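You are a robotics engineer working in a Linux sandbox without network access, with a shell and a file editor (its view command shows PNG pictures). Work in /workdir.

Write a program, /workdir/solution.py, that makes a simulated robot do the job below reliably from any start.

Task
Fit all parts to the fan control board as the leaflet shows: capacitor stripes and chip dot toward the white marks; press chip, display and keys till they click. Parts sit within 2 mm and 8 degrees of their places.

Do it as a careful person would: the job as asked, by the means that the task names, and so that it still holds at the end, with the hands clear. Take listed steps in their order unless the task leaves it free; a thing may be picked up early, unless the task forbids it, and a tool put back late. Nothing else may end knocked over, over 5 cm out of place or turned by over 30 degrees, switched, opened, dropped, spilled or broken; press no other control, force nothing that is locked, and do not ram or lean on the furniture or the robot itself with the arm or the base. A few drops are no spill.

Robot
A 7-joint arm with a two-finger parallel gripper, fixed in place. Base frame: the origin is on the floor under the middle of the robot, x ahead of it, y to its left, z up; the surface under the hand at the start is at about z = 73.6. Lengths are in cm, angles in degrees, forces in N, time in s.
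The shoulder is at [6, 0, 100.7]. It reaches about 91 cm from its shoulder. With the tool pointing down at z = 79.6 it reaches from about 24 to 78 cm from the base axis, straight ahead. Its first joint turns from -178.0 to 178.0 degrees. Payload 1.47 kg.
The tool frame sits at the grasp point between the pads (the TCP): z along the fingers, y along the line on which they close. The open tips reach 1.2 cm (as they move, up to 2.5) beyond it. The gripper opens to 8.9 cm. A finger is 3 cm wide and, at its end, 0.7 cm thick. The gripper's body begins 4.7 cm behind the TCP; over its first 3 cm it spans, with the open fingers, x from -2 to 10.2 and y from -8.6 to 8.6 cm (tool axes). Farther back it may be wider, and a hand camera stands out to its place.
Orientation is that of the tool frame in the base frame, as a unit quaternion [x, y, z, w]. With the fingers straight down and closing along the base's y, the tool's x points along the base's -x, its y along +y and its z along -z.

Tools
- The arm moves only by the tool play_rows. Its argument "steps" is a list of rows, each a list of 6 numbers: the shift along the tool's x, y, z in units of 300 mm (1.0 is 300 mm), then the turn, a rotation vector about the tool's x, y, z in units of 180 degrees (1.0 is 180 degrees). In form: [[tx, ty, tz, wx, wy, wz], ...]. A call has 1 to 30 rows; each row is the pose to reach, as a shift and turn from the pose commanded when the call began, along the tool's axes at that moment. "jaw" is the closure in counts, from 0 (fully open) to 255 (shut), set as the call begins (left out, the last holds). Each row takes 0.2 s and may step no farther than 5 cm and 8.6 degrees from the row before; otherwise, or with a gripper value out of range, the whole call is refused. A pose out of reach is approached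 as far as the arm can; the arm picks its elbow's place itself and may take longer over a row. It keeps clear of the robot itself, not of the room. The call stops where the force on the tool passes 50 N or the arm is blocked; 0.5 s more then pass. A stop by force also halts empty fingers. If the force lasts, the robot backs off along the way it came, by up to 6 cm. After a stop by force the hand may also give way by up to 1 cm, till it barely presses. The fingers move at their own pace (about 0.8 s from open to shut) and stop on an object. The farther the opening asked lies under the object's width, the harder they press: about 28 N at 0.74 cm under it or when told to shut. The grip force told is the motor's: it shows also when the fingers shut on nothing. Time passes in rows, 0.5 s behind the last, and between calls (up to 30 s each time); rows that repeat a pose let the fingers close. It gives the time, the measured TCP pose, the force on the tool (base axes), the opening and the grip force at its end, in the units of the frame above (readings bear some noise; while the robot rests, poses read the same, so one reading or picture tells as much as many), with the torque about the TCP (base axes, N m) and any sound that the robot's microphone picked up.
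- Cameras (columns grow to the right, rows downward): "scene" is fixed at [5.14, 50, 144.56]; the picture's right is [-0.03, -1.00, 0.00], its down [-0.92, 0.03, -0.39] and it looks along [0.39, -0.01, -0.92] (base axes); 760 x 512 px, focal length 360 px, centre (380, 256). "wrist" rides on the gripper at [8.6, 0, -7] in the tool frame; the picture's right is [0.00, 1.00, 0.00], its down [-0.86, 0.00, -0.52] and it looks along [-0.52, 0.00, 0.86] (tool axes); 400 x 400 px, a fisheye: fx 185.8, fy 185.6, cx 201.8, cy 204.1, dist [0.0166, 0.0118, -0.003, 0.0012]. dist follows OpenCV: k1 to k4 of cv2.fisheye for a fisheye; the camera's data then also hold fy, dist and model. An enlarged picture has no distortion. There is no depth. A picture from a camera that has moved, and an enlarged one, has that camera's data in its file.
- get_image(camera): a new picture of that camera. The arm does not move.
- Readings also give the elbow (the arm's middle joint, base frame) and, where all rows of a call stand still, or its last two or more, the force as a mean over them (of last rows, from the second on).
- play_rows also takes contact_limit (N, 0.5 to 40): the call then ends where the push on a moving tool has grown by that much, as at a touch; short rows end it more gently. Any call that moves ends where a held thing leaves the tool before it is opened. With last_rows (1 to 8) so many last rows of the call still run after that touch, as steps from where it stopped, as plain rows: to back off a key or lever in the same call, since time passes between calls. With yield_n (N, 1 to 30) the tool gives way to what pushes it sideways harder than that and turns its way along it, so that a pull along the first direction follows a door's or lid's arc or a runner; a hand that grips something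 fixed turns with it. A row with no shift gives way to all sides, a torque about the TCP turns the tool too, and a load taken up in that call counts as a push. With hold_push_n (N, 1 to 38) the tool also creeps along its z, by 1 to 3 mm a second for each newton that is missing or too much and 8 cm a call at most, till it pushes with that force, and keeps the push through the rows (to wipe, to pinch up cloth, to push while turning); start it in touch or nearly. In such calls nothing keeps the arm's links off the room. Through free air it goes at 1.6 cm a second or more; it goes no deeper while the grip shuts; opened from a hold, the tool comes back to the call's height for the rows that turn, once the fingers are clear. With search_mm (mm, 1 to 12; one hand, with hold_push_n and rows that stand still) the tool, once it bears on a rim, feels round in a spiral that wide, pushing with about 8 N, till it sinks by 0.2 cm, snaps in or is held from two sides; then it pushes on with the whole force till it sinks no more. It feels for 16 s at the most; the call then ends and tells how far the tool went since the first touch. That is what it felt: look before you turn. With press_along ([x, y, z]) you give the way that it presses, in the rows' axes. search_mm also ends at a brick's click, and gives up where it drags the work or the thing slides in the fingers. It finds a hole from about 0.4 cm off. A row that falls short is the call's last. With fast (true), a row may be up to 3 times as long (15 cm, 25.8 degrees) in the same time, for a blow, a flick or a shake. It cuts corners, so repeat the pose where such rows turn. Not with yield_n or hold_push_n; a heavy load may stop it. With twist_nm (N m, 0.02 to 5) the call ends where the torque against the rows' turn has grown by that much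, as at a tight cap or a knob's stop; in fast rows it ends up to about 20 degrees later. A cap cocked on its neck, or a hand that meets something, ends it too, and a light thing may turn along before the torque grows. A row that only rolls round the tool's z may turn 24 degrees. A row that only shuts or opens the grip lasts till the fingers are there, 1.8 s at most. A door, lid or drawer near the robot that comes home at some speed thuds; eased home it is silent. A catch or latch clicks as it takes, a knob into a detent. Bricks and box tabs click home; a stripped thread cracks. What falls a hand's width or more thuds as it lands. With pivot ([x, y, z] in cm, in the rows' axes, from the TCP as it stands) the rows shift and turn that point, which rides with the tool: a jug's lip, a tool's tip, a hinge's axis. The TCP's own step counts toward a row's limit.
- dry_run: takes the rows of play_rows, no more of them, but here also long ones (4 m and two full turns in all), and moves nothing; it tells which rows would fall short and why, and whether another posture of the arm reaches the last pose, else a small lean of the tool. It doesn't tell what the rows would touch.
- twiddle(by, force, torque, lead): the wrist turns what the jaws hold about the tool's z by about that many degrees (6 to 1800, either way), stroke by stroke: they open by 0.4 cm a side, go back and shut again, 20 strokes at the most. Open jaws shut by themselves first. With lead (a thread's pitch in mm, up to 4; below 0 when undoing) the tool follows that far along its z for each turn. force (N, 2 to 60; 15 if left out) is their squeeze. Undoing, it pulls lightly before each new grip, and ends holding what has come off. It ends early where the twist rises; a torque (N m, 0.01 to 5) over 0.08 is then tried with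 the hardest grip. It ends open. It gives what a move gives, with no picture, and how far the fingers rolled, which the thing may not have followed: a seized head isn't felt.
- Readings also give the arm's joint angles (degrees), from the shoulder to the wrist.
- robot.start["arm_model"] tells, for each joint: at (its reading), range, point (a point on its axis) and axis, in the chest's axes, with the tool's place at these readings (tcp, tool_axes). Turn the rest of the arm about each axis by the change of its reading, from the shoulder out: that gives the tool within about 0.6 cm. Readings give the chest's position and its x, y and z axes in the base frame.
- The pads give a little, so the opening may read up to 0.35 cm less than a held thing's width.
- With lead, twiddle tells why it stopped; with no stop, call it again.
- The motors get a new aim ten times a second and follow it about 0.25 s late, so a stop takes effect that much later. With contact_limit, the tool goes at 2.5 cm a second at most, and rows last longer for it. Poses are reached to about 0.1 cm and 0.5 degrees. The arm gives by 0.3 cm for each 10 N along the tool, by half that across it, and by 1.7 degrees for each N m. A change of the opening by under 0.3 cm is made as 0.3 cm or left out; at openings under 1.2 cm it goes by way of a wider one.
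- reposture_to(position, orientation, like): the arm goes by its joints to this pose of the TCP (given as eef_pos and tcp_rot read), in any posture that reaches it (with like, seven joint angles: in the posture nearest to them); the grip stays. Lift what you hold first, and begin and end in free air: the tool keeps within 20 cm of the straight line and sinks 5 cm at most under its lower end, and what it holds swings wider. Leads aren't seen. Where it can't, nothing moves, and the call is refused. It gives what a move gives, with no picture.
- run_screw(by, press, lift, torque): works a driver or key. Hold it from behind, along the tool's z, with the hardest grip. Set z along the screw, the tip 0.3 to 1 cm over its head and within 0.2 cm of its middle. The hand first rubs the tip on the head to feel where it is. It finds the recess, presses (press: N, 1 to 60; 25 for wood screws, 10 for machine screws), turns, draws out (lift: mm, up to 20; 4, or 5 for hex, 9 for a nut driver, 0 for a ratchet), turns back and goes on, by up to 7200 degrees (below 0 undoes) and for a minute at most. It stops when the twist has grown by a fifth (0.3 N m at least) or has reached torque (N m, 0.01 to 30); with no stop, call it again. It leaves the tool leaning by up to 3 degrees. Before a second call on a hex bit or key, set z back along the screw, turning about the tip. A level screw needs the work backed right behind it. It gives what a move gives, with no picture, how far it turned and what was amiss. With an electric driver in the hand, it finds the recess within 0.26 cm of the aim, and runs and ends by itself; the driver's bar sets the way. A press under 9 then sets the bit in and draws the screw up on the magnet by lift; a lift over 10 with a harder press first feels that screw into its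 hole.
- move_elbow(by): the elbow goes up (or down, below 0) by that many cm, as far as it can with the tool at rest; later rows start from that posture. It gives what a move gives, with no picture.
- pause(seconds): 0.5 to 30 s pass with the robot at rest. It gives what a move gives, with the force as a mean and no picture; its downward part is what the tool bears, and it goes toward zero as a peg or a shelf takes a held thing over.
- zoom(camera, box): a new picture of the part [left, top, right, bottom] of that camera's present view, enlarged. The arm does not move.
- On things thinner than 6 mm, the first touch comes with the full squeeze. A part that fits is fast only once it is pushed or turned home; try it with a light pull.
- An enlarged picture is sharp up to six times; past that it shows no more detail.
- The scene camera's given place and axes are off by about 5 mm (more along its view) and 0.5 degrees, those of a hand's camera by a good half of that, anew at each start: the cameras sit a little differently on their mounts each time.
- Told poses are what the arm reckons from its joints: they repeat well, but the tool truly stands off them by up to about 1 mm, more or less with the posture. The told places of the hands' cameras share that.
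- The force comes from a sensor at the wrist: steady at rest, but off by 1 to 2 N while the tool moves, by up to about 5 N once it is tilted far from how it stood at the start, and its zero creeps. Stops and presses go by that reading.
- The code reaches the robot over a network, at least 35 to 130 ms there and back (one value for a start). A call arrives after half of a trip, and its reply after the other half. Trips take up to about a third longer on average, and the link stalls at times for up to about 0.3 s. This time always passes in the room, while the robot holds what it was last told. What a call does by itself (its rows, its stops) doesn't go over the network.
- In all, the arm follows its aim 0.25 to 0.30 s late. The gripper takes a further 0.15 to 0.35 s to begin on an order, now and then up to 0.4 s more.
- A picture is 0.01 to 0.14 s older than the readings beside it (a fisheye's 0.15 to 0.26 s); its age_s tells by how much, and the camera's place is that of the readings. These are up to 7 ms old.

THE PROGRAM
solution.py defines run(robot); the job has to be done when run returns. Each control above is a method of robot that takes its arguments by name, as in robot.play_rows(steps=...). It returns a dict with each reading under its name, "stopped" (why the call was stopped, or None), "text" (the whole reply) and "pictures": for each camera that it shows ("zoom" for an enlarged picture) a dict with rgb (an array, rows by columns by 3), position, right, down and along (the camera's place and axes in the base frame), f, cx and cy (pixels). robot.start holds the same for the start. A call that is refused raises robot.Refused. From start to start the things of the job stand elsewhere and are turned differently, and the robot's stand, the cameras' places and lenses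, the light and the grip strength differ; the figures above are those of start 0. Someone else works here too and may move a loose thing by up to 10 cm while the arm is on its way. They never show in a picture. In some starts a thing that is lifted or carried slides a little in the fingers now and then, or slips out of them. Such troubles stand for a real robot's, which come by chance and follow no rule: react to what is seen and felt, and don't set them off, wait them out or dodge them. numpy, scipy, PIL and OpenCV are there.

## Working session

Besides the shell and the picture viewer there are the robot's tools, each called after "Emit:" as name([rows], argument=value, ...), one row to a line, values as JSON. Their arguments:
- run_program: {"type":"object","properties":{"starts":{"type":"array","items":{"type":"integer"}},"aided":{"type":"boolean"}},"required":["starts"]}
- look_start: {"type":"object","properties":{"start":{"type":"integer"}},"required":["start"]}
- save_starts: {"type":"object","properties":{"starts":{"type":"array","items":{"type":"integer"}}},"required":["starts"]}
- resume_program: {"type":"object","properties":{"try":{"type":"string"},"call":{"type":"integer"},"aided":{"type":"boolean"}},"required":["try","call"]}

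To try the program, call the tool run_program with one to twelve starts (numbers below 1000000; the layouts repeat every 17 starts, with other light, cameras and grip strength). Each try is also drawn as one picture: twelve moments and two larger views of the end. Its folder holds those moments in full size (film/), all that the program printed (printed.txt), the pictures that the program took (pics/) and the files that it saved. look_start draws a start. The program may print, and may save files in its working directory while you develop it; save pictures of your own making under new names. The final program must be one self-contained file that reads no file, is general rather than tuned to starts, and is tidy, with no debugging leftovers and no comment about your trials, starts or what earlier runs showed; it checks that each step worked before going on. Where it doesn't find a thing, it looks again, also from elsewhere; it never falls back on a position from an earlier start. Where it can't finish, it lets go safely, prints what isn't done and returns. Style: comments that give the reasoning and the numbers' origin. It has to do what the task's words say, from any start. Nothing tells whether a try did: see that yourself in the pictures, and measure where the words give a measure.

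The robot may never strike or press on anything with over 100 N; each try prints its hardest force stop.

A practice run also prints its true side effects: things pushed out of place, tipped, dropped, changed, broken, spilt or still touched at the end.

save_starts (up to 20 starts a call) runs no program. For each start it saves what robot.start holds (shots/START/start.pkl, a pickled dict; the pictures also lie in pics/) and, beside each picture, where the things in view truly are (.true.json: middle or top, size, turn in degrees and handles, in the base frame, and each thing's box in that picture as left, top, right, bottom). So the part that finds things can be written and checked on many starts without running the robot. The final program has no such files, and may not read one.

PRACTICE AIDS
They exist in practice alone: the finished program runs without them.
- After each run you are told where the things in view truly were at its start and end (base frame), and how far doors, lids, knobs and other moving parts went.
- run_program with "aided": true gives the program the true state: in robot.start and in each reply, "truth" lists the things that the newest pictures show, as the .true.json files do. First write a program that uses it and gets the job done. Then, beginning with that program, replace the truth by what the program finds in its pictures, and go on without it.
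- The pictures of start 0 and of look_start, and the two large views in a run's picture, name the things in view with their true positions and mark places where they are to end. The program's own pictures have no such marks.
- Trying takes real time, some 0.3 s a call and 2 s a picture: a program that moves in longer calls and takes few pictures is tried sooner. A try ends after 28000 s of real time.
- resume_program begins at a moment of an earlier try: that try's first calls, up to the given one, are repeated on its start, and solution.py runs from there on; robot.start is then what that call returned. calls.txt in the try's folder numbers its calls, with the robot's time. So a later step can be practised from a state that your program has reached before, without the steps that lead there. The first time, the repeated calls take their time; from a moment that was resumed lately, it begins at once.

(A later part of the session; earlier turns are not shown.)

```bash
cd /workdir && cat src/60_furniture.py src/62_board.py src/64_patches.py src/70_world.py
```

```text
# ---------------------------------------------------------------------------
# Finding the pads, the board and the leaflet in wide views (about 2 pixels per cm)
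# ---------------------------------------------------------------------------

PAD_SPACING = 52


def pink(rgb):
    return tones(rgb) @ np.float32([-0.5, 3, 4])


def orange(rgb):
    return tones(rgb) @ np.float32([0, 2, -1.5])


def printed(rgb):
    """Dark print on a pale ground."""
    paper = tones(cv2.morphologyEx(rgb, cv2.MORPH_CLOSE, np.ones((7, 7))))
    return paper @ np.float32([1, -2, 2]) + np.minimum(8 * (paper - tones(rgb))[..., 0], 2.5)


def plain(rgb):
    """Bright and even, as neither the floor nor the shade beside the table is."""
    return 2 * tones(cv2.morphologyEx(rgb, cv2.MORPH_OPEN, np.ones((9, 9))))[..., 0]


def level_poses(frame, places, yaws):
    """Every pairing of places (x, y) and yaws in a frame."""
    T = np.tile(np.eye(4), (len(places), len(yaws), 1, 1))
    T[..., :3, :3], T[..., :2, 3] = turns(2, yaws), places[:, None]
    return frame @ T.reshape(-1, 4, 4)


def outline_scores(views, trait, shape, poses, gap):
    """For each pose: how much more of a trait lies just inside the shape's top than around it."""
    face, out = shape.solids[0], ring(np.repeat([0, 90, 180, 270], 4))
    along = np.cross(UP, out) * np.tile(spaced(1, 0.5), 4)[:, None]
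    rim = face.centre + (UP + out + along) * face.half
    points = np.vstack([rim - gap * out, rim + gap * out])
    images = [np.where(view.open, blur(trait(view.rgb), gap), np.float32("nan")) for view in views]
    scores = []
    for some in np.array_split(poses, len(poses) // 9000 + 1):
        placed = points @ some[:, :3, :3].transpose(0, 2, 1) + some[:, None, :3, 3]
        total = count = 0
        for view, image in zip(views, images):
            inside, outside = np.split(sample(image, np.clip(view.project(placed), -9, 9999)), 2, 1)
            total = total + np.nan_to_num(np.tanh(inside - outside))
            count = count + np.isfinite(inside - outside)
        sides = (total / np.maximum(count, 1)).reshape(-1, 4, 4).mean(2)
        scores.append(0.7 * sides.mean(1) + 0.3 * sides.min(1))
    return np.concatenate(scores)


def find_outline(views, trait, shape, poses, stance=np.eye(4)):
    """A big flat thing's pose and score: the likeliest rough poses are fitted to the edges."""
    scores = outline_scores(views, trait, shape, poses @ stance, 2.0)
    steps, found = np.arange(-2, 2.1, 0.5), []
    for _ in range(5):
        rough = poses[scores.argmax()]
        scores[norm((poses - rough)[:, :2] * [15, 0, 0, 1], axis=(1, 2)) < 3.5] = -1
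        near = level_poses(rough, grid(steps, steps), np.arange(-4.5, 5, 1.5)) @ stance
        X = near[outline_scores(views, trait, shape, near, 1.0).argmax()]
        X = refine(shape, X, views, [2, 2, 0.5, 0.01, 0.01, 5], reach=shape.pitch * 1.2)
        found.append((X, outline_scores(views, trait, shape, X[None], 1.5)[0]
                      * edge_support(shape, X, views).mean()))
    return max(found, key=lambda entry: entry[1])


def find_board(views, bench):
    """The board's pose, but for a half turn."""
    steps = np.arange(-16, 17, 2.0)
    board, score = find_outline(views, orange, BOARD, level_poses(
        raised(bench, BOARD_HEIGHT), grid(steps, steps), np.arange(0, 180, 6)))
    if score < 0.1:
        raise Trouble("the board is not in sight")
    return board


def find_furniture(views, height):
    """Poses of the two pads, the board between them, the leaflet behind it and the table."""
    benches = np.concatenate([
        level_poses(pose([*SHOULDER[:2], height]) @ spin(azimuth),
                    grid(np.arange(22, 72, 2.5), [0]), np.arange(-130, -49, 5))
        for azimuth in np.arange(-70, 111, 3)])
    sides = [pose([side * PAD_SPACING / 2, 0, 0]) for side in (-1, 1)]
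    scores = [outline_scores(views, pink, PAD, benches @ side, 2.0) for side in sides]
    bench = benches[(sum(scores) + np.minimum(*scores)).argmax()]
    steps = np.arange(-10, 11, 2.0)
    pads, scores = zip(*(find_outline(views, pink, PAD, level_poses(
        bench @ side, grid(steps, steps), np.arange(-24, 25, 6))) for side in sides))
    if min(scores) < 0.12:
        raise Trouble("the two foam pads are not in sight")
    bench = bench_frame(pads)
    leaflet, score = find_outline(views, printed, LEAFLET, level_poses(
        bench, grid(1.5 * steps, steps + 21), np.arange(-24, 25, 4)), LEAFLET_STANCE)
    if score < 0.06:
        raise Trouble("the leaflet is not in sight")
    table, _ = find_outline(views, plain, TABLE, level_poses(
        bench, grid(np.arange(-24, 25, 2), steps + 14), np.arange(-8, 9, 2)))
    return list(pads), find_board(views, bench), leaflet, table


def bench_frame(pads):
    """On the table midway between the pads, x along the table to the right."""
    left, right = (X[:3, 3] for X in pads)
    return pose((left + right) / 2) @ spin(heading(right - left))


# ---------------------------------------------------------------------------
# The board's holes: the finest marks there are, for the board's pose and the camera's
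# ---------------------------------------------------------------------------

def find_holes(view, centre, half):
    """Places, on the level of the centre, of dark dots (0.24 cm) in bright rings (0.38 cm)."""
    scale, n = 40, 11
    flat = view.from_above(centre, half, scale)
    radius = np.hypot(*np.mgrid[-n:n + 1, -n:n + 1]) / scale
    pattern = blur(np.select([radius < 0.12, radius < 0.19], [0, 1], 0.45).astype(np.float32), 1.2)
    match = cv2.matchTemplate(flat.rgb[..., 1].copy(), pattern, cv2.TM_CCOEFF_NORMED)
    match = np.pad(match, n)
    peaks = (match == ndimage.maximum_filter(match, 9)) & (match > 0.7)
    found = []
    for i, j in np.argwhere(peaks & ndimage.minimum_filter(flat.valid, n)):
        cuts = (match[i, j - 1:j + 2], match[i - 1:i + 2, j])
        found.append(np.add([j, i], [(c - a) / (2 * (2 * b - a - c) + 1e-6) for a, b, c in cuts]))
    return flat.on_plane(np.reshape(found, (-1, 2)), centre[2])


def match_holes(board, found, within=0.15):
    """Which of the found holes lie on one of the board's, and on which."""
    gaps = norm(found[:, None] - apply(board, HOLES), axis=2)
    near = gaps.min(1) < within
    return near, gaps.argmin(1)[near]


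def align_holes(board, found, reach, yaws=(0,)):
    """The board's pose, shifted within reach and turned by one of the yaws, that explains
    most of the holes found; and how many it explains."""
    best = (0.0, board)
    for yaw in yaws:
        shifts = (found[:, None] - apply(board @ spin(yaw), HOLES)).reshape(-1, 3)
        shifts = shifts[norm(shifts, axis=1) < reach]
        for votes in np.exp(-(norm(shifts[:, None] - shifts, axis=2) / 0.15) ** 2):
            shift = votes @ shifts / votes.sum()
            score = votes.sum() - 0.5 * norm(shift) / reach
            if score > best[0]:
                best = score, pose(shift) @ board @ spin(yaw)
    return best[1], match_holes(best[1], found)[0].sum()


def settle_board(board, found):
    """The board's place and yaw by least squares; a few close holes barely move the yaw."""
    near, which = match_holes(board, found)
    holes = apply(board, HOLES[which])
    old, new = holes.mean(0), found[near].mean(0)
    a, b = holes - old, found[near] - new
    yaw = np.degrees(np.cross(a, b)[:, 2].sum() / ((a * a).sum() + 5))
    return pose(new) @ spin(yaw) @ pose(-old) @ board


def adjust_camera(sightings, board):
    """The camera's mounting error and the board's pose that explain holes seen from all sides.

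    The board's height has to be known: from above, it looks the same as the camera's.
    """
    def unpack(x):
        return pose(x[:3], rot(x[3:6])), board @ pose([*x[6:8], 0], rot(x[8:]))

    def misses(x):
        error, B = unpack(x)
        return np.concatenate([(to_pixels(view.lens, apply(inv(view.camera @ error) @ B, holes))
                                - pixels).ravel() for view, pixels, holes in sightings]
                              + [2 * x[:6], 100 * x[8:10]])

    x = least_squares(misses, np.zeros(11), loss="soft_l1").x
    x[8:10] = 0
    return unpack(x)


# ---------------------------------------------------------------------------
# Finding what lies about: patches that differ from the ground in every view of them
# ---------------------------------------------------------------------------

CELL = 0.2
# Differences in tone that count as one unit of contrast. Brightness counts least: shadows.
CONTRAST = np.float32([0.45, 0.11, 0.18])


def disc(diameter):
    n = max(1, round(diameter)) | 1
    return cv2.getStructuringElement(cv2.MORPH_ELLIPSE, (n, n))


def ground_labels(view, world, screens):
    """For every second pixel: 1 for the table, 2 for foam, 3 for the board, 0 for all else."""
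    n = len(view.rgb) // 2
    ways = 200 * view.rays(grid(range(n), range(n))[:, ::-1] * 2 + 0.5)
    share = np.minimum(screens.entries(view.eye, view.eye + ways).min(0), 1)
    heights = (view.eye[2] + share * ways[:, 2] - world.table[2, 3]).reshape(n, n)
    labels = np.zeros((n, n), np.uint8)
    for label, height in enumerate((0, PAD.height, BOARD_HEIGHT), 1):
        level = (np.abs(heights - height) < 0.01) & view.open[::2, ::2]
        labels[cv2.erode(level.astype(np.uint8), disc(3)) > 0] = label
    return labels


def contrast_image(view, labels):
    """How much each pixel differs from the median of its ground within some 4 cm."""
    small = cv2.resize(view.rgb, labels.shape, interpolation=cv2.INTER_AREA)
    # Black and white in equal shares drop out of a median.
    filler = (np.indices(labels.shape).sum(0) % 2 * 255)[..., None]
    ground = np.full_like(small, np.nan)
    for label in np.unique(labels[labels > 0]):
        mine = labels == label
        mixed = np.where(mine[..., None], np.clip(small, 0, 255), filler).astype(np.uint8)
        ground[mine] = cv2.medianBlur(mixed, 51)[mine]
    ground = cv2.resize(ground, view.rgb.shape[:2], interpolation=cv2.INTER_NEAREST)
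    return norm((tones(blur(view.rgb, 0.8)) - tones(ground)) / CONTRAST, axis=2)


def plan_samples(views, images, points):
    """What each image shows at the points; not a number where it shows nothing."""
    return np.array([cv2.remap(image, np.clip(view.project(points), -9, 999).astype(np.float32),
                               None, cv2.INTER_NEAREST, borderValue=np.nan)
                     for view, image in zip(views, images)])


def table_plan(world, cell):
    half = TABLE.half - 1.0
    xs, ys = spaced(half[0], cell), spaced(half[1], cell)
    return apply(world.table, grid(xs, ys, [0])).reshape(len(xs), len(ys), 3)


def find_clutter(views, world):
    """Drums over big things that are bluer than wood, such as a cloth, taken to be heaps."""
    screens, plan, images = Bodies(world.furniture(clutter=False)), table_plan(world, 0.5), []
    for view in views:
        table = np.kron(ground_labels(view, world, screens) == 1, np.ones((2, 2), bool))
        images.append(np.where(table, tones(blur(view.rgb, 1.5)) @ np.float32([-0.15, -1, 1]), np.nan))
    blue = np.fmin.reduce(plan_samples(views, images, plan + 0.5 * UP))
    mask = ndimage.binary_fill_holes(ndimage.binary_closing(blue > np.nanmedian(blue) + 0.5))
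    mask = ndimage.binary_propagation(ndimage.binary_erosion(mask, disc(13)),
                                      mask=ndimage.binary_opening(mask, disc(5)))
    depth = 0.5 * ndimage.distance_transform_edt(mask)
    drums, cells = [], apply(inv(world.table), plan)
    for inset, height in ((0.0, 2.5), (1.5, 5.5), (3.5, 8.5)):
        bare = depth > inset + 0.6
        while bare.any():
            # The biggest drum inside the heap that covers the deepest bare cell.
            gaps = norm(cells - cells.reshape(-1, 3)[(depth * bare).argmax()], axis=2)
            k = (depth * (gaps < depth - inset - 0.3)).argmax()
            centre, radius = cells.reshape(-1, 3)[k], depth.flat[k] - inset
            drums.append(drum(2 * radius, 0, height, None, *centre[:2]))
            bare &= norm(cells - centre, axis=2) > radius + 0.5
    return drums


def find_patches(views, world, on_board):
    """The patches, strongest first. The board's own marks and glare are among them if asked."""
    screens, plan = Bodies(world.furniture()), table_plan(world, CELL)
    plan[..., 2] = world.floor(plan).reshape(plan.shape[:2])
    labels = [ground_labels(view, world, screens) % (4 if on_board else 3) for view in views]
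    images = [contrast_image(*both) for both in zip(views, labels)]
    # Every part fills its plan at this height, also one that stands on its pins.
    samples = plan_samples(views, images, plan + 0.55 * UP)
    contrast = np.nan_to_num(np.fmin.reduce(samples))
    # Closing bridges print and fins; opening drops slits, grain and rims.
    contrast = cv2.morphologyEx(contrast, cv2.MORPH_CLOSE, disc(3))
    contrast = cv2.morphologyEx(contrast, cv2.MORPH_OPEN, np.ones((3, 3)))
    labels, count = ndimage.label(
        contrast > np.maximum(0.9, 0.3 * cv2.dilate(contrast, disc(1.6 / CELL))))
    patches = []
    for label in range(1, count + 1):
        mine = labels == label
        if 0.6 < mine.sum() * CELL ** 2 < 30:
            # Slivers are mostly rims of the furniture: every part is over 1 cm across.
            girth = min(1.0, ndimage.distance_transform_edt(mine).max() * CELL / 0.6)
            patches.append(Thing(pose(plan[mine].mean(0)), None, plan[mine],
                                 np.nanmean(samples[:, mine]) * girth ** 2))
    return sorted(patches, key=lambda patch: -patch.strength)


# ---------------------------------------------------------------------------
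# What is known of the table
# ---------------------------------------------------------------------------

class Thing:
    """A part at a known pose, or a patch on the table not yet looked at closely."""

    def __init__(self, X, shape=None, cells=None, strength=0.0):
        """A patch has cells (points over its plan) and a strength of contrast."""
        self.pose, self.shape, self.cells, self.strength = X, shape, cells, strength
        self.roll_known = True

    @property
    def centre(self):
        return apply(self.pose, self.shape.middle if self.shape else 0.8 * UP)

    @property
    def radius(self):
        if self.shape:
            return self.shape.radius
        return norm((self.cells - self.centre)[:, :2], axis=1).max() + 0.2

    @property
    def hull(self):
        return self.shape.hull if self.shape else [drum(2 * self.radius, 0, 3.0)]


class World:
    COLUMN = drum(20, -45, 8)  # the robot's own, around its shoulder

    def __init__(self, pads, board, leaflet, table):
        self.pads, self.board, self.leaflet, self.table = pads, board, leaflet, table
        self.clutter = []  # drums on the table over whatever else lies there
        self.things = []   # loose parts and patches
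        self.fitted = []   # shapes, with their poses in the board's frame

    def set_height(self, height):
        for X, above in ((self.table, 0), (self.pads[0], 0), (self.pads[1], 0),
                         (self.board, BOARD_HEIGHT), (self.leaflet, LEAFLET_STANCE[2, 3])):
            X[2, 3] = height + above

    def grounds(self):
        """What parts may lie on."""
        return [(self.table, TABLE.hull), (self.board, BOARD.hull), *((X, PAD.hull) for X in self.pads)]

    def furniture(self, clutter=True):
        return (self.grounds() + [(self.leaflet, LEAFLET.hull), (pose(SHOULDER), [self.COLUMN]),
                                  (self.leaflet @ inv(LEAFLET_STANCE), LEAFLET_STAND),
                                  (self.table, WALLS + self.clutter * clutter)]
                + [(self.board @ X, shape.hull) for shape, X in self.fitted])

    def bodies(self, but=None):
        return Bodies(self.furniture() + [(t.pose, t.hull) for t in self.things if t is not but])

    def screens(self, but=None):
        """The bodies that are known well enough to say what they hide."""
        return Bodies(self.furniture() + [(t.pose, t.hull) for t in self.things
                                          if t.shape and t is not but])

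    def floor(self, points):
        """Heights of the ground under the points."""
        points = np.reshape(points, (-1, 3))
        heights = np.full(len(points), self.table[2, 3])
        for X, solids in self.grounds()[1:]:
            top = solids[0]
            over = (np.abs(apply(inv(X), points)[:, :2]) < top.half[:2]).all(1)
            heights[over] = X[2, 3] + top.centre[2] + top.half[2]
        return heights
```

```bash
cd /workdir && cat src/80_lookout.py dev/t10.py dev/hook.py dev/common.py dev/ed.py dev/q5.py build.py
```

```text
# ---------------------------------------------------------------------------
# Looking around
# ---------------------------------------------------------------------------

TABLE_HEIGHT = 73.6  # as the robot's description gives it; good to about 1 cm
BARE_SPOT = (1.3, 3.6, 0)  # the transformer's place, the last on the board to be filled


class Lookout:
    """Moves the camera about and keeps the world up to date."""

    def __init__(self, arm, eyes):
        self.arm, self.eyes = arm, eyes
        self.world = None

    def go(self, tool):
        self.arm.travel(tool, self.world.bodies())

    def station(self, eye, point, **choices):
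        """Takes the camera to the eye; tells whether it could."""
        tool = self.eyes.vantage(eye, point, self.world.bodies(), **choices)
        if tool is not None:
            self.go(tool)
        return tool is not None

    def wide_views(self, azimuths):
        """From 34 cm over the table and close to the robot, the hand is clear of everything."""
        views = []
        here = azimuth_of(self.arm.tool[:3, 3])
        for azimuth in sorted(azimuths, reverse=bool(here > np.mean(azimuths))):
            place = [*(SHOULDER + 38 * ring(azimuth))[:2], TABLE_HEIGHT + 34]
            self.arm.travel(pose(place, leaning(azimuth, 33)),
                            self.world.bodies() if self.world else Bodies([]))
            views.append(self.eyes.zoom([50, 0, 350, 300]))
        return views

    def find_furniture(self):
        views = self.wide_views([-15, 30, 75])
        try:
            self.world = World(*find_furniture(views, TABLE_HEIGHT))
        except Trouble:
            views += self.wide_views([-45, 10, 50, 100])
            self.world = World(*find_furniture(views, TABLE_HEIGHT))
        self.world.set_height(self.world.board[2, 3] - BOARD_HEIGHT)

    def sight_holes(self):
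        """Aligns the board to the holes that two views show; gives these sightings."""
        world = self.world
        centres = apply(world.board, [[-6, 0, 0], [6, 0, 0]])
        views = [self.eyes.look(centre, 6.0) for centre in centres]
        found = [find_holes(view, centre, 8.0) for view, centre in zip(views, centres)]
        yaws = np.add.outer([0, 180], np.arange(-3, 3.1, 0.5)).ravel()
        board, count = align_holes(world.board, np.vstack(found), 2.0, yaws)
        if count < 4:
            return []
        world.board = board
        matches = [match_holes(board, holes, 0.24) for holes in found]
        return [(view, view.project(holes[near]), HOLES[which])
                for view, holes, (near, which) in zip(views, found, matches)]

    def track_board(self, spot, held=(), reach=0.7):
        """Corrects the board's pose by the open holes that are in sight near a spot on it.

        Tells whether it still stands about where it stood.
        """
        world, arm = self.world, self.arm
        camera = arm.tool @ MOUNT
        holes = apply(world.board, HOLES)
        screens = Bodies([*world.furniture(), *held, (arm.tool, sum(hand_solids(arm.width)[:2], []))])
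        ways = holes - camera[:3, 3]
        holes = holes[~screens.hide(camera[:3, 3], holes + 0.25 * UP, 0.2)
                      & (angle_between(ways, camera[:3, 2]) < 48) & (angle_between(ways, -UP) < 62)]
        target = apply(world.board, [*spot[:2], 0])
        if len(holes) > 1:
            nearest = holes[norm(holes - target, axis=1).argmin()]
            holes = holes[norm(holes - nearest, axis=1) < 6]
            centre = (holes.min(0) + holes.max(0)) / 2
            half = norm(holes - centre, axis=1).max() + 1.2
            found = find_holes(self.eyes.look(centre, half), centre, half + 1)
            board, count = align_holes(world.board, found, reach, (0, -1.5, 1.5, -3, 3))
            if count >= max(2, 0.3 * len(holes), 0.7 * len(found)):
                world.board = settle_board(board, found)
                return True
        return False

    def feel_height(self):
        """Sets all heights by touching the bare board with the shut fingers."""
        arm, spot = self.arm, apply(self.world.board, BARE_SPOT)
        self.go(pose(spot + UP * (tip_reach(0) + 3), leaning(azimuth_of(spot))))
        if not self.track_board(BARE_SPOT, reach=1.3):
            raise Trouble("the board is not where it was seen")
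        arm.set_width(0)
        arm.shift(-1.8 * UP)
        touched, height = arm.touch(-2.7 * UP), arm.tip[2]
        arm.shift(5 * UP)
        arm.set_width(FULL_WIDTH)
        if not touched:
            raise Trouble("the fingers did not meet the board")
        self.world.set_height(height - BOARD_HEIGHT)

    def calibrate(self):
        """Finds the board exactly, the camera's mounting error and its colour cast."""
        world, sightings = self.world, []
        for x in (0, -6, 6):
            if self.station(apply(world.board, [x, 0, 22]), world.board[:3, 3]) and self.sight_holes():
                break
        else:
            raise Trouble("the board's holes are not in sight")
        self.feel_height()
        # Turning the hand parts the camera's offset from the board's; two heights give its tilt.
        for twist, x, height in ((-150, 3, 18), (-75, -4, 27), (0, 4, 18), (75, 4, 27), (150, -3, 18)):
            if self.station(apply(world.board, [x, 0, height]), world.board[:3, 3], twists=[twist]):
                sightings += self.sight_holes()
        if len(sightings) < 6:
            raise Trouble("too few views of the board's holes")
        error, world.board = adjust_camera(sightings, world.board)
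        self.eyes.error = self.eyes.error @ error
        whites = []
        for view, _, _ in sightings:
            view.set_camera(view.camera @ error)
            marks = apply(world.board, WHITE_MARKS)
            whites.append(sample(view.rgb, view.project(marks)[None])[0][view.shows(marks)])
        whites = np.vstack(whites)
        # The darkest marks are those least likely to be burnt out.
        white = np.median(whites[whites.sum(1) <= np.percentile(whites.sum(1), 30)], 0)
        self.eyes.gains *= white.mean() / white

    def scan(self, y):
        """Views of the table at about 10 pixels per cm, from a row of stations over it."""
        bench, views = bench_frame(self.world.pads), []
        for x in np.arange(-40, 41, 20) * (1 if apply(inv(bench), self.arm.tip)[0] < 0 else -1):
            for back in (0, 8, 16):
                if self.station(apply(bench, [x, y - back, 38]), apply(bench, [x, y + 22, 0])):
                    views += [self.eyes.zoom([u, v, u + 105, v + 105])
                              for u, v in product((52, 148, 244), (50, 146))]
                    break
        return views

    def close_views(self, thing, others=(), count=3, turned=0):
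        """Views of a thing from above and from two sides, and of other things on the way."""
        point, screens, bodies = thing.centre, self.world.screens(thing), self.world.bodies()
        probes = point + ring(np.arange(0, 360, 60)) * 0.6 * thing.radius
        ways = [UP] + [UP * np.cos(np.radians(tilt)) + side * np.sin(np.radians(tilt))
                       for tilt in (20, 30, 42)
                       for side in ring(azimuth_of(point) + turned + np.arange(0, 360, 30))]
        hidden = [screens.hide(point + 21 * way, probes, -0.1).mean() for way in ways]
        views, used = {t: [] for t in (thing, *others)}, []

        def merit(k):
            apart = min([angle_between(ways[k], way) for way in used], default=0)
            spread = sum(angle_between(ways[k], way) for way in used)
            return apart + 0.3 * spread - 0.3 * angle_between(ways[k], UP) - 80 * hidden[k]

        for _ in range(count):
            for k, distance in product(sorted(range(len(ways)), key=merit, reverse=True), (21, 27)):
                tool = self.eyes.vantage(point + distance * ways[k], point, bodies)
                if tool is not None:
                    self.go(tool)
                    used.append(ways[k])
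                    for t in views:
                        if self.eyes.frames(tool, t.centre):
                            views[t].append(self.eyes.look(t.centre, t.radius + 1.3))
                    break
        return views
def run(robot):
    robot=Spy(robot)
    try:
        arm=Arm(robot); eyes=Eyes(arm); L=Lookout(arm,eyes)
        for _ in range(3):
            try:
                L.find_furniture(); w=L.world; L.calibrate(); break
            except Trouble as e: log('trouble',e)
        T={}
        z0=Eyes.zoom
        def z(self,c):
            v=z0(self,c)
            for t in _S['truth']: T[t['name'],tuple(np.round(t['centre']))]=t
            return v
        Eyes.zoom=z
        wide=L.wide_views(azimuth_of(w.board[:3,3])+np.array([-30,5,40])); w.clutter=find_clutter(wide,w)
        views=L.scan(0)
        sl=[1,1,.01,.01,.01,3]
        w.pads=[refine(PAD,X,views,sl,reach=.4) for X in w.pads]; w.leaflet=refine(LEAFLET,w.leaflet,views,sl,reach=.6); w.set_height(w.table[2,3])
        w.things=find_patches(views,w,False); log('patches',len(w.things))
        todo=w.things[:25]; groups={}
        dump_world(w,'world',truth=list(T.values()),groups=groups)
        while todo:
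            t=min(todo,key=lambda t:norm(t.centre-arm.tip)); near=[o for o in todo if o is not t and norm(o.centre-t.centre)<6]
            vs=L.close_views(t,near)
            for o,v in vs.items():
                if o is t or len(v)==3: todo.remove(o); groups[w.things.index(o)]=[x.n for x in v]
            log(t.centre,len(near),[len(v) for v in vs.values()],[int(angle_between(v.eye-t.centre,UP)) for v in vs[t]])
        dump_world(w,'world',truth=list(T.values()),groups=groups)
    except Exception: log(traceback.format_exc())
# ---- dev hook
import builtins, pickle, time, traceback, sys
np.set_printoptions(precision=2,suppress=True,linewidth=200)
_t0=time.time(); _S=dict(clock=0,n=0,calls=0,truth={},tag='')
def log(*a):
    with open('log.txt','a') as f: builtins.print(f"[{_S['calls']} {_S['clock']:.0f}s/{time.time()-_t0:.0f} v{_S['n']}]",*[round(float(x),2) if isinstance(x,(float,np.floating)) else x for x in a],file=f)
def print(*a): log('PRINT',*a); builtins.print(*a)
class Spy:
    def __init__(s,r): s._r=r; s.start=r.start; s.Refused=r.Refused
    def __getattr__(s,k):
        f=getattr(s._r,k)
        def g(**kw):
            _S['calls']+=1
            try: r=f(**kw)
            except s.Refused as e: log('REFUSED',k,e); raise
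            _S['clock']=r.get('clock',_S['clock'])
            if r.get('truth'): _S['truth']=r['truth']
            if k=='reposture_to' and np.abs(np.array(r['joint angles'])-kw['like']).max()>6: log('POSTURE',np.array(kw['like']),r['joint angles'])
            if r.get('heard') or (r.get('stopped') and 'as much as was asked' not in r['stopped']): log('   ',k,'heard',r.get('heard'),'stopped',r.get('stopped'))
            return r
        return g
_zoom=Eyes.zoom
def _z(self,c):
    v=_zoom(self,c); p={k:x for k,x in v.lens.items() if k!='rgb'}; fr=sys._getframe(1)
    while fr.f_code.co_name in('z','look','<listcomp>','<genexpr>'): fr=fr.f_back
    p.update(png=cv2.imencode('.png',v.lens['rgb'])[1].tobytes(),T=self.arm.tool,width=self.arm.width,q=self.arm.joints,error=self.error,gains=self.gains.copy(),truth=_S['truth'],tag=_S['tag'])
    pickle.dump(p,open(f"{_S['n']:03d}_{fr.f_code.co_name}.pkl",'wb')); v.n=_S['n']; _S['n']+=1; return v
Eyes.zoom=_z
def dump_world(w,name,**more):
    pickle.dump(dict(pads=w.pads,board=w.board,leaflet=w.leaflet,table=w.table,clutter=[tuple(s) for s in w.clutter],fitted=[(s.name,X) for s,X in w.fitted],things=[dict(t.__dict__,shape=t.shape and t.shape.name) for t in w.things],**more),open(name+'.pk','wb'))
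_adj=adjust_camera
def adjust_camera(s,b):
    e,B=_adj(s,b)
    log('camera',e[:3,3],rotvec(e),'board',B[:3,3],heading(B[:3,0]),'holes',[len(x[1]) for x in s],'miss',np.array([np.median(norm(to_pixels(v.lens,apply(inv(v.camera@e)@B,h))-p,axis=1))/v.scale(B[:3,3]) for v,p,h in s if len(p)]))
    return e,B
import sys,glob,pickle,time,os,json
sys.path.insert(0,'/workdir/dev')
from mont import mont
import numpy as np, cv2
from collections import namedtuple
from functools import cached_property, lru_cache
from itertools import product
from scipy import ndimage
from scipy.optimize import least_squares
from scipy.spatial import ConvexHull
from scipy.spatial.transform import Rotation
np.set_printoptions(precision=3,suppress=True,linewidth=160)
for _f in sorted(glob.glob('/workdir/src/*.py')): exec(compile(open(_f).read(),_f,'exec'))
def load(f): return pickle.load(open(f,'rb'))
def mkview(p,X=np.eye(4)):
    return View(p['rgb'].astype(np.float32),p,camera_pose(p)@X,Bodies([(p['T'],sum(hand_solids(p['width'])[:2],[]))]))
def draw(v,shape,X,others=None,k=1,im=None,col=(0,255,255)):
    if im is None: im=cv2.resize(np.clip(v.rgb,0,255).astype(np.uint8),None,fx=k,fy=k,interpolation=cv2.INTER_CUBIC)
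    P,T=shape.edges(X,v.eye); P=P[v.shows(P,others)]
    for u in v.project(P): cv2.circle(im,tuple(np.round(((u+.5)*k-.5)*16).astype(int).tolist()),10,col,-1,cv2.LINE_AA,4)
    return im
def lv(f):
    p=load(f); p['rgb']=cv2.imdecode(np.frombuffer(p['png'],np.uint8),1)
    v=View(p['rgb']*p['gains'],p,camera_pose(p)@p['error'],Bodies([(p['T'],sum(hand_solids(p['width'])[:2],[]))])); v.n=int(os.path.basename(f)[:3]); v.tool=p['T']; return v
def vn(d,n): return lv(glob.glob(f'{d}/{n:03d}_*.pkl')[0])
BY={s.name:s for s in PARTS}
def lw(f):
    d=load(f); w=World(d['pads'],d['board'],d['leaflet'],d['table']); w.clutter=[Solid(*s) for s in d['clutter']]; w.fitted=[(BY[s],X) for s,X in d['fitted']]
    for t in d['things']:
        T=Thing(t['pose']); T.__dict__.update(t); T.shape=BY.get(t['shape']); w.things.append(T)
    w.d=d; return w
def u8(a): return np.clip(a,0,255).astype(np.uint8)
def sub(f,*pairs):
    import glob
    f=glob.glob('/workdir/src/'+f+'*')[0] if f[0].isdigit() else '/workdir/'+f
    s=open(f).read()
    for a,b in zip(pairs[::2],pairs[1::2]):
        if '...>' in a:
            h,t=a.split('...>'); assert s.count(h)==1,(f,h,s.count(h)); i=s.index(h); j=s.index(t,i+len(h))+len(t) if t else len(s); s=s[:i]+b+s[j:]
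        else:
            assert s.count(a)==1,(f,a,s.count(a)); s=s.replace(a,b)
    open(f,'w').write(s)
from common import *
ims=[]
for d in sys.argv[1:]:
    w=lw(d+'/world.pk'); vs=[lv(f) for f in sorted(glob.glob(d+'/*_scan.pkl'))][:30]; t=time.time(); w.things=[]; wide=[lv(f) for f in sorted(glob.glob(d+"/*_wide_views.pkl"))[-3:]]; [v.set_camera(v.camera@inv(v.lens["error"])@vs[0].lens["error"]) for v in wide]; w.set_height(w.table[2,3])
    w.clutter=find_clutter(wide,w); t1=time.time(); P=find_patches(vs,w,False); t2=time.time()
    T=[t for t in w.d['truth'] if t['size'][0]<5]
    miss=[t['name'] for t in T if min(norm((p.cells-t['centre'])[:,:2],axis=1).min() for p in P)>.5]
    print(d,len(w.clutter),len(P),'miss',miss,round(t1-t,1),round(t2-t1,1),[round(float(p.strength),1) for p in sorted(P,key=lambda p:-p.strength)])
    plan=table_plan(w,.16)[130:860,:430]; plan[...,2]=w.floor(plan).reshape(plan.shape[:2])
    S=plan_samples(vs,[np.where(v.open[...,None],v.rgb,np.nan).astype(np.float32) for v in vs],plan+.55*UP)
    c=np.array([norm(plan-v.eye,axis=2) for v in vs])+1e3*np.isnan(S[...,0]); im=u8(np.nan_to_num(np.take_along_axis(S,c.argmin(0)[None,...,None],0)[0])).transpose(1,0,2)[::-1].copy()
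    o=apply(inv(w.table),plan[0,0])
    def px(p): q=(apply(inv(w.table),p)-o)/.16; return np.c_[q[...,0],429-q[...,1]].round().astype(np.int32)
    for s in w.clutter: cv2.circle(im,tuple(px(apply(w.table,s.centre))[0].tolist()),int(s.half[0]/.16),(255,255,0),1)
    for p in P:
        cv2.polylines(im,[cv2.convexHull(px(p.cells))],True,(0,255,0),1); cv2.putText(im,'%.1f'%p.strength,tuple((px(p.centre)[0]+[8,-8]).tolist()),0,.35,(0,0,0),1)
    ims.append(im)
mont(ims,'/workdir/v/a.png',2)
#!/usr/bin/env python3
"""build.py [dev files...]: concatenates src into solution.py, then any dev files."""
import glob,sys
text=''.join(open(f).read() for f in sorted(glob.glob('/workdir/src/*.py')))
for f in sys.argv[1:]: text+='\n\n'+open('/workdir/dev/'+f+'.py').read()
open('/workdir/solution.py','w').write(text)
compile(text,'solution.py','exec'); print(len(text.splitlines()),'lines')
```

```bash
cd /workdir && head -30 runs/014_start22/log.txt; tail -5 runs/014_start22/calls.txt; for s in 0 20 21 24 25 27 28 29 31 32 33; do echo == $s; grep -v '^\[[0-9]* [0-9]*s/[0-9]* v[0-9]*\] \[' runs/014_start$s/log.txt | cut -c1-220; tail -1 runs/014_start$s/log.txt; done
```

```text
[27 37s/47 v12] POSTURE [ 39.26   4.36   0.14 112.11  -0.01  63.53 -89.4 ] [45.4, 4.4, -6.2, 112.1, 0.6, 63.6, -89.8]
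[32 39s/52 v16] camera [-0.22  0.44 -0.57] [ 0.5   0.2  -0.01] board [35.61 41.36 76.56] -47.91 holes [19, 2, 19, 5, 16, 1, 18, 2, 15, 3] miss [0.02 0.02 0.02 0.06 0.02 0.02 0.02 0.08 0.03 0.05]
[67 58s/84 v43] POSTURE [ 10.52   1.12   0.34 110.89   3.63  53.33 -13.15] [20.0, 1.3, -9.2, 110.5, 4.0, 53.8, -13.7]
[73 58s/95 v49] patches 28
[81 70s/107 v54] [57.02 17.81 75.56] 1 [3, 2] [0, 41, 41]
[87 79s/117 v57] [50.38  0.43 74.16] 0 [3] [0, 41, 41]
[88 79s/118 v57] REFUSED reposture_to it found no way there; nothing moved
[88 79s/118 v57] Traceback (most recent call last):
  File "solution.py", line 1475, in run
    vs=L.close_views(t,near)
  File "solution.py", line 1405, in close_views
    self.go(tool)
    ~~~~~~~^^^^^^
  File "solution.py", line 1264, in go
    self.arm.travel(tool, self.world.bodies())
    ~~~~~~~~~~~~~~~^^^^^^^^^^^^^^^^^^^^^^^^^^^
  File "solution.py", line 852, in travel
    self.turn_joints(joints)
    ~~~~~~~~~~~~~~~~^^^^^^^^
  File "solution.py", line 845, in turn_joints
    elif not self.note(self.robot.reposture_to(
                       ~~~~~~~~~~~~~~~~~~~~~~~^
            position=goal[:3, 3].tolist(), like=joints.tolist(),
            ^^^^^^^^^^^^^^^^^^^^^^^^^^^^^^^^^^^^^^^^^^^^^^^^^^^^
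            orientation=Rotation.from_matrix(goal[:3, :3]).as_quat().tolist())):
            ^^^^^^^^^^^^^^^^^^^^^^^^^^^^^^^^^^^^^^^^^^^^^^^^^^^^^^^^^^^^^^^^^^
  File "solution.py", line 1427, in g
    try: r=f(**kw)
           ~^^^^^^
83 72.2 s zoom
84 74.3 s reposture_to
85 74.4 s zoom
86 79.2 s reposture_to
87 79.3 s zoom
== 0
[12 12s/17 v6] trouble the board is not where it was seen
[38 43s/57 v18] POSTURE [ 43.96   2.7   -0.45 113.53   0.02  63.78 -89.7 ] [49.9, 2.4, -6.5, 113.9, 0.4, 63.5, -90.1]
[43 46s/62 v22] camera [ 0.04  0.31 -0.34] [ 0.05 -0.12  0.38] board [32.22 42.29 76.91] -42.35 holes [18, 9, 19, 10, 9, 11, 16, 8, 19, 6] miss [0.01 0.05 0.02 0.05 0.07 0.03 0.03 0.02 0.1  0.06]
[84 63s/101 v55] patches 27
[109 96s/138 v70] POSTURE [ 61.43   0.19  -1.21 141.85   0.01  37.96  64.05] [42.3, 0.3, 17.9, 141.7, -0.3, 38.3, 64.1]
[119 112s/156 v76] POSTURE [  31.09  -11.12    0.02  161.56  120.67    0.86 -121.95] [24.9, -11.4, 6.4, 162.2, 118.9, 2.2, -119.6]
[132 130s/176 v82] POSTURE [  4.01  -2.03   0.19 167.43 -50.47 -18.6   22.9 ] [9.5, -2.1, -5.9, 167.1, -52.6, -18.4, 24.2]
[253 259s/328 v146] [65.54 29.   74.51] 0 [3] [0, 40, 41]
== 20
[32 41s/53 v16] camera [-0.   -0.07  0.46] [-0.26 -0.46  0.25] board [44.68 44.49 76.71] -56.04 holes [18, 6, 19, 9, 16, 8, 18, 10, 18, 10] miss [0.01 0.03 0.02 0.01 0.05 0.01 0.05 0.01 0.02 0.05]
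[73 61s/96 v49] patches 25
[104 101s/140 v67] POSTURE [ 11.15  -0.5   -0.74 167.12 -39.99 -18.53 -27.7 ] [23.1, -0.9, -12.7, 167.3, -39.5, -18.2, -28.0]
[232 232s/291 v143] [12.02 75.81 74.31] 0 [3] [0, 42, 43]
== 21
[32 39s/52 v16] camera [0.34 0.37 0.51] [-0.11  0.13 -0.05] board [43.62 29.38 78.2 ] 59.54 holes [16, 9, 18, 10, 17, 5, 20, 6, 18, 8] miss [0.03 0.03 0.02 0.01 0.01 0.03 0.02 0.05 0.09 0.03]
[73 60s/98 v49] patches 44
[120 126s/169 v72] POSTURE [ 16.86   2.09   2.34 133.87  58.63  30.44 -59.  ] [2.7, 2.2, 16.6, 133.8, 57.2, 30.1, -58.0]
[238 238s/307 v138] [81.06 81.24 75.8 ] 0 [0] []
== 24
[32 40s/53 v16] camera [ 0.4  -0.2   0.21] [ 0.19 -0.39  0.43] board [44.58 37.4  76.41] -51.01 holes [18, 11, 19, 11, 18, 12, 16, 13, 19, 11] miss [0.04 0.01 0.04 0.04 0.03 0.01 0.03 0.02 0.01 0.01]
[73 58s/94 v49] patches 25
[116 109s/150 v76] POSTURE [ 15.09   2.35  -0.62 126.99   0.03  50.66  -0.05] [8.1, 2.3, 6.6, 126.9, -0.8, 50.9, 0.8]
[178 171s/220 v111] POSTURE [ 88.65   1.71  -0.79 130.34   0.03  47.94  -0.05] [78.8, 1.7, 9.2, 130.3, -0.5, 48.1, 0.5]
[232 225s/286 v138] [27.42 81.3  74.01] 0 [3] [0, 41, 42]
== 25
[32 38s/51 v16] camera [ 0.13 -0.07 -0.29] [-0.26  0.29 -0.44] board [41.   47.7  77.62] -39.66 holes [18, 9, 19, 9, 11, 11, 16, 10, 20, 8] miss [0.02 0.04 0.01 0.06 0.05 0.01 0.04 0.03 0.04 0.02]
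[53 53s/74 v31] POSTURE [ 54.04  -2.47   0.09 113.32  -0.38  54.16   1.4 ] [62.2, -2.4, -8.0, 113.1, -0.6, 54.5, 1.7]
[60 55s/79 v37] POSTURE [ 32.88   1.55   0.99 108.7    1.56  54.82  -5.75] [50.5, 1.7, -16.8, 108.5, 2.1, 55.1, -6.0]
[73 57s/94 v49] patches 29
[155 163s/207 v92] POSTURE [ 48.98  11.79  -0.01 138.56 -99.09 -12.16  77.7 ] [51.3, 11.3, -2.7, 140.4, -92.4, -12.8, 71.0]
[229 234s/295 v132] REFUSED reposture_to it found no way there; nothing moved
[229 234s/295 v132] Traceback (most recent call last):
  File "solution.py", line 1475, in run
    vs=L.close_views(t,near)
  File "solution.py", line 1405, in close_views
    self.go(tool)
    ~~~~~~~^^^^^^
  File "solution.py", line 1264, in go
    self.arm.travel(tool, self.world.bodies())
    ~~~~~~~~~~~~~~~^^^^^^^^^^^^^^^^^^^^^^^^^^^
  File "solution.py", line 852, in travel
    self.turn_joints(joints)
    ~~~~~~~~~~~~~~~~^^^^^^^^
  File "solution.py", line 845, in turn_joints
    elif not self.note(self.robot.reposture_to(
                       ~~~~~~~~~~~~~~~~~~~~~~~^
            position=goal[:3, 3].tolist(), like=joints.tolist(),
            ^^^^^^^^^^^^^^^^^^^^^^^^^^^^^^^^^^^^^^^^^^^^^^^^^^^^
            orientation=Rotation.from_matrix(goal[:3, :3]).as_quat().tolist())):
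            ^^^^^^^^^^^^^^^^^^^^^^^^^^^^^^^^^^^^^^^^^^^^^^^^^^^^^^^^^^^^^^^^^^
  File "solution.py", line 1427, in g
    try: r=f(**kw)
           ~^^^^^^
           ~~~~~~~~~~~~^^
Refused: it found no way there; nothing moved


== 27
[8 11s/14 v3] POSTURE [ 54.9    1.82   0.83 122.26  -0.03  55.92   0.  ] [48.2, 1.9, 7.5, 122.0, -0.4, 56.3, 0.2]
[32 38s/51 v16] camera [-0.07 -0.08 -0.39] [ 0.28  0.5  -0.43] board [37.18 45.9  77.65] -45.66 holes [18, 10, 19, 10, 17, 12, 17, 11, 21, 9] miss [0.02 0.03 0.03 0.03 0.06 0.01 0.02 0.02 0.07 0.03]
[67 57s/85 v43] POSTURE [ 14.34   0.43  -0.71 109.91   3.    54.89 -10.9 ] [25.0, 0.5, -11.4, 109.6, 3.0, 55.3, -10.9]
[73 57s/94 v49] patches 26
[74 64s/99 v49] POSTURE [ 21.8    2.63   0.57 124.41  -0.03  52.95   0.  ] [28.7, 2.6, -6.6, 124.5, 0.5, 52.8, -0.4]
[95 89s/130 v62] POSTURE [ 70.69   0.01 -20.57 136.92  74.12   9.4  -19.1 ] [64.5, 0.0, -14.5, 136.8, 75.2, 9.5, -20.3]
[105 103s/145 v67] POSTURE [-19.63  -4.6    1.93 161.48 -72.22 -33.03 -13.  ] [-9.6, -4.7, -8.0, 161.5, -72.4, -32.3, -13.2]
[120 123s/166 v74] POSTURE [-22.16  -0.03  53.49 127.55   0.03  52.46  -0.05] [-8.0, 0.1, 39.4, 127.5, -0.2, 52.5, 0.3]
[130 130s/176 v81] POSTURE [ 39.6   -3.2    0.4  133.74   0.03  49.47  -0.05] [28.9, -3.4, 11.2, 133.9, 0.6, 49.2, -0.6]
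[184 189s/242 v111] POSTURE [ 85.5   -0.81   1.67 131.02   0.03  49.79  -0.05] [69.9, -1.0, 17.3, 131.1, 0.5, 49.8, -0.2]
[245 247s/316 v145] [14.51 93.79 75.25] 0 [3] [19, 29, 41]
== 28
[32 39s/53 v16] camera [-0.04  0.02  0.25] [ 0.3  -0.47  0.43] board [39.42 49.09 77.25] -45.63 holes [19, 10, 19, 11, 18, 12, 17, 10, 21, 9] miss [0.03 0.07 0.03 0.05 0.05 0.03 0.04 0.04 0.07 0.05]
[53 55s/76 v31] POSTURE [ 56.35  -2.76  -0.2  114.24  -1.18  53.55   4.2 ] [63.9, -2.9, -7.4, 114.4, -1.8, 53.5, 4.6]
[73 59s/95 v49] patches 24
[91 83s/122 v60] POSTURE [ 41.65  -4.04   0.31 135.4    0.03  48.64  -0.05] [48.7, -4.1, -6.7, 135.3, -0.3, 48.8, 0.4]
[111 96s/140 v74] POSTURE [ -4.86  12.2   13.94 144.9  -60.64  -9.46  39.6 ] [-4.3, 11.8, 14.1, 146.2, -54.4, -9.9, 34.0]
[132 121s/168 v85] POSTURE [  63.     -6.97   -0.05  158.47  130.12    2.26 -133.15] [55.8, -7.2, 7.7, 158.9, 128.6, 2.7, -130.8]
[228 206s/270 v139] [76.89 47.57 74.85] 0 [3] [0, 42, 42]
== 29
[21 32s/41 v8] POSTURE [ 24.51   1.07   0.69 114.76  -0.01  64.17  89.8 ] [18.1, 0.7, 7.3, 115.2, -0.3, 63.8, 90.0]
[27 37s/49 v12] POSTURE [ -5.09  -2.03  -0.13 118.32  -0.01  63.72 -90.35] [5.2, -1.8, -10.3, 117.9, -0.5, 64.1, -90.1]
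[32 40s/55 v16] camera [-0.25  0.06  0.23] [-0.08  0.41 -0.19] board [52.6   8.46 77.32] -95.7 holes [18, 10, 19, 12, 16, 12, 18, 11, 20, 10] miss [0.01 0.02 0.01 0.03 0.02 0.01 0.03 0.01 0.02 0.02]
[73 59s/95 v49] patches 27
[112 114s/155 v72] POSTURE [-53.92  -0.57  -0.13 163.61 -54.9  -16.96  28.5 ] [-47.7, -0.7, -6.3, 163.7, -54.7, -16.9, 28.2]
[115 117s/158 v74] POSTURE [-15.07  -6.27   0.2  135.12   0.03  51.15  -0.05] [-21.4, -6.3, 6.4, 135.0, 0.9, 51.3, -0.9]
[151 162s/207 v93] POSTURE [  34.92   -8.95   -0.    159.11  116.35    0.35 -116.9 ] [28.8, -9.5, 6.3, 159.9, 114.0, 1.4, -114.1]
[161 172s/220 v99] POSTURE [ 37.91  -0.57   2.47 128.79   0.03  51.78  -0.05] [25.6, -0.4, 14.7, 128.5, 0.2, 52.0, -0.3]
[250 266s/387 v144] [66.57 58.95 74.92] 0 [3] [0, 42, 41]
== 31
[32 36s/48 v16] camera [ 0.03  0.24 -0.59] [ 0.23  0.3  -0.49] board [44.34  9.64 77.94] 2.58 holes [18, 2, 19, 7, 19, 2, 20, 10, 19, 1] miss [0.06 0.07 0.03 0.02 0.03 0.05 0.02 0.02 0.04 0.06]
[73 52s/87 v49] patches 35
[93 84s/121 v59] POSTURE [ -1.46  -2.14   0.5  142.44   0.03  39.7   64.3 ] [-11.9, -2.0, 11.0, 142.2, 0.4, 40.1, 63.9]
[101 98s/136 v63] POSTURE [ -8.44   0.73 -24.96 134.7   73.56   9.47 -18.55] [-14.9, 0.7, -18.6, 134.7, 74.3, 9.5, -19.5]
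[109 109s/148 v66] POSTURE [  3.39  -5.62 -13.63 140.32  75.16   8.02 -19.65] [-3.4, -5.5, -7.1, 140.1, 76.4, 8.8, -20.3]
[133 140s/182 v77] POSTURE [ 22.03   3.17  -0.03 145.83 -15.94  17.38  33.15] [12.3, 3.2, 9.6, 145.6, -18.1, 17.9, 35.1]
[177 189s/236 v102] POSTURE [  7.65  -4.42   0.04 165.38 -66.94 -17.09  36.9 ] [15.5, -5.0, -7.8, 166.1, -65.1, -16.8, 35.0]
[201 215s/269 v116] POSTURE [ 14.6    7.15   0.03 147.51 -81.   -12.91  57.7 ] [17.1, 7.5, -2.9, 146.0, -87.0, -13.3, 63.9]
[210 226s/282 v120] POSTURE [ 59.5    2.92  -0.51 126.06   0.03  51.01  -0.05] [52.9, 3.0, 6.2, 126.1, -0.2, 51.0, 0.2]
[252 271s/394 v140] [67.55 57.03 75.54] 0 [3] [0, 40, 41]
== 32
[8 12s/16 v3] POSTURE [ 49.67   5.66   0.27 117.41  -0.03  56.93   0.  ] [40.9, 5.7, 9.2, 117.4, -1.1, 57.1, 0.7]
[32 40s/54 v16] camera [ 0.02  0.13 -0.2 ] [ 0.38 -0.48  0.1 ] board [42.86 44.04 77.71] -41.92 holes [19, 11, 19, 9, 17, 13, 17, 9, 20, 8] miss [0.03 0.02 0.01 0.01 0.04 0.03 0.06 0.06 0.05 0.05]
[53 54s/76 v31] POSTURE [ 49.5   -5.04  -0.18 115.98  -0.28  54.06   0.95] [58.3, -5.1, -8.7, 115.9, -1.1, 54.1, 1.5]
[60 57s/81 v37] POSTURE [ 13.85  -0.05  14.84 110.4    1.79  54.73  -6.45] [46.7, 0.0, -18.0, 110.3, 1.8, 54.9, -6.5]
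[73 60s/96 v49] patches 28
[164 154s/205 v103] POSTURE [  51.27   12.91   -0.41  134.67 -110.98  -12.48   90.75] [54.1, 12.1, -3.8, 136.8, -103.5, -12.8, 83.0]
[250 238s/446 v149] [31.8  97.72 75.31] 0 [3] [30, 41, 41]
== 33
[32 37s/51 v16] camera [ 0.11 -0.22  0.24] [-0.24 -0.05  0.4 ] board [46.25  5.58 77.05] 72.68 holes [15, 7, 19, 4, 19, 8, 19, 9, 20, 4] miss [0.09 0.03 0.01 0.01 0.05 0.03 0.02 0.05 0.04 0.06]
[73 54s/89 v49] patches 29
[80 64s/99 v53] POSTURE [-30.   -17.43  12.31 164.34 131.88  -5.59 -72.3 ] [-30.8, -18.2, 14.9, 165.9, 125.7, -5.0, -64.2]
[89 74s/110 v59] POSTURE [  5.9   -4.39 -14.91 140.95  75.94   8.6  -20.38] [-2.2, -4.4, -7.0, 140.9, 77.3, 9.2, -21.2]
[166 175s/219 v99] POSTURE [ 29.24   2.08  -0.71 126.16   0.03  51.76  -0.05] [19.0, 2.1, 9.6, 126.0, -0.4, 51.9, 0.6]
[240 248s/435 v138] Traceback (most recent call last):
  File "solution.py", line 1475, in run
    vs=L.close_views(t,near)
  File "solution.py", line 1405, in close_views
    self.go(tool)
    ~~~~~~~^^^^^^
  File "solution.py", line 1264, in go
    self.arm.travel(tool, self.world.bodies())
    ~~~~~~~~~~~~~~~^^^^^^^^^^^^^^^^^^^^^^^^^^^
  File "solution.py", line 851, in travel
    for joints in self.route(goal, bodies):
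                  ~~~~~~~~~~^^^^^^^^^^^^^^
  File "solution.py", line 833, in route
    raise Trouble("no free way leads there")
<run_path>.Trouble: no free way leads there
```

```bash
cd /workdir && cd dev && python3 q5.py ../runs/014_start{0,20,21,22,24,25}
```

```text
../runs/014_start0 47 27 miss ['small transformer'] 0.2 3.0 [7.4, 5.6, 5.4, 5.3, 5.0, 5.0, 4.6, 3.7, 3.1, 3.0, 2.9, 2.8, 2.6, 2.4, 2.3, 2.3, 2.2, 2.1, 2.1, 2.0, 2.0, 1.9, 1.9, 1.8, 1.5, 1.5, 1.4]
../runs/014_start20 61 25 miss [] 0.2 3.3 [6.4, 6.2, 6.0, 5.9, 5.9, 5.3, 4.1, 3.4, 2.7, 2.7, 2.5, 2.4, 2.3, 2.3, 2.2, 2.2, 2.1, 1.9, 1.8, 1.6, 1.2, 0.6, 0.5, 0.5, 0.4]
../runs/014_start21 53 44 miss [] 0.2 3.0 [6.2, 6.1, 5.1, 5.0, 5.0, 4.2, 3.5, 3.4, 3.4, 3.4, 3.3, 3.3, 2.9, 2.6, 2.6, 2.4, 2.3, 2.2, 2.2, 2.2, 2.0, 1.9, 1.9, 1.9, 1.8, 1.8, 1.7, 1.7, 1.6, 1.4, 1.4, 1.4, 1.4, 1.3, 1.3, 1.2, 1.0, 0.9, 0.9, 0.9, 0.9, 0.8, 0.8, 0.6]
../runs/014_start22 60 28 miss [] 0.2 3.1 [7.9, 5.6, 5.4, 5.3, 5.0, 4.8, 4.1, 3.9, 3.3, 3.1, 2.9, 2.8, 2.8, 2.7, 2.5, 2.4, 2.4, 2.3, 2.3, 2.2, 2.2, 2.1, 2.1, 1.8, 1.6, 1.5, 1.4, 0.5]
../runs/014_start24 47 25 miss [] 0.2 2.7 [5.6, 5.4, 5.4, 5.3, 5.1, 5.0, 3.5, 3.3, 3.0, 2.8, 2.7, 2.6, 2.4, 2.4, 2.3, 2.2, 2.2, 2.1, 2.0, 1.9, 1.2, 1.2, 1.1, 0.6, 0.5]
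../runs/014_start25 46 29 miss [] 0.2 2.6 [7.0, 4.9, 4.7, 4.6, 4.4, 3.9, 3.2, 2.9, 2.7, 2.6, 2.6, 2.5, 2.4, 2.3, 2.2, 2.2, 2.1, 2.0, 1.9, 1.7, 1.6, 1.4, 1.3, 1.1, 0.9, 0.8, 0.8, 0.8, 0.6]
```

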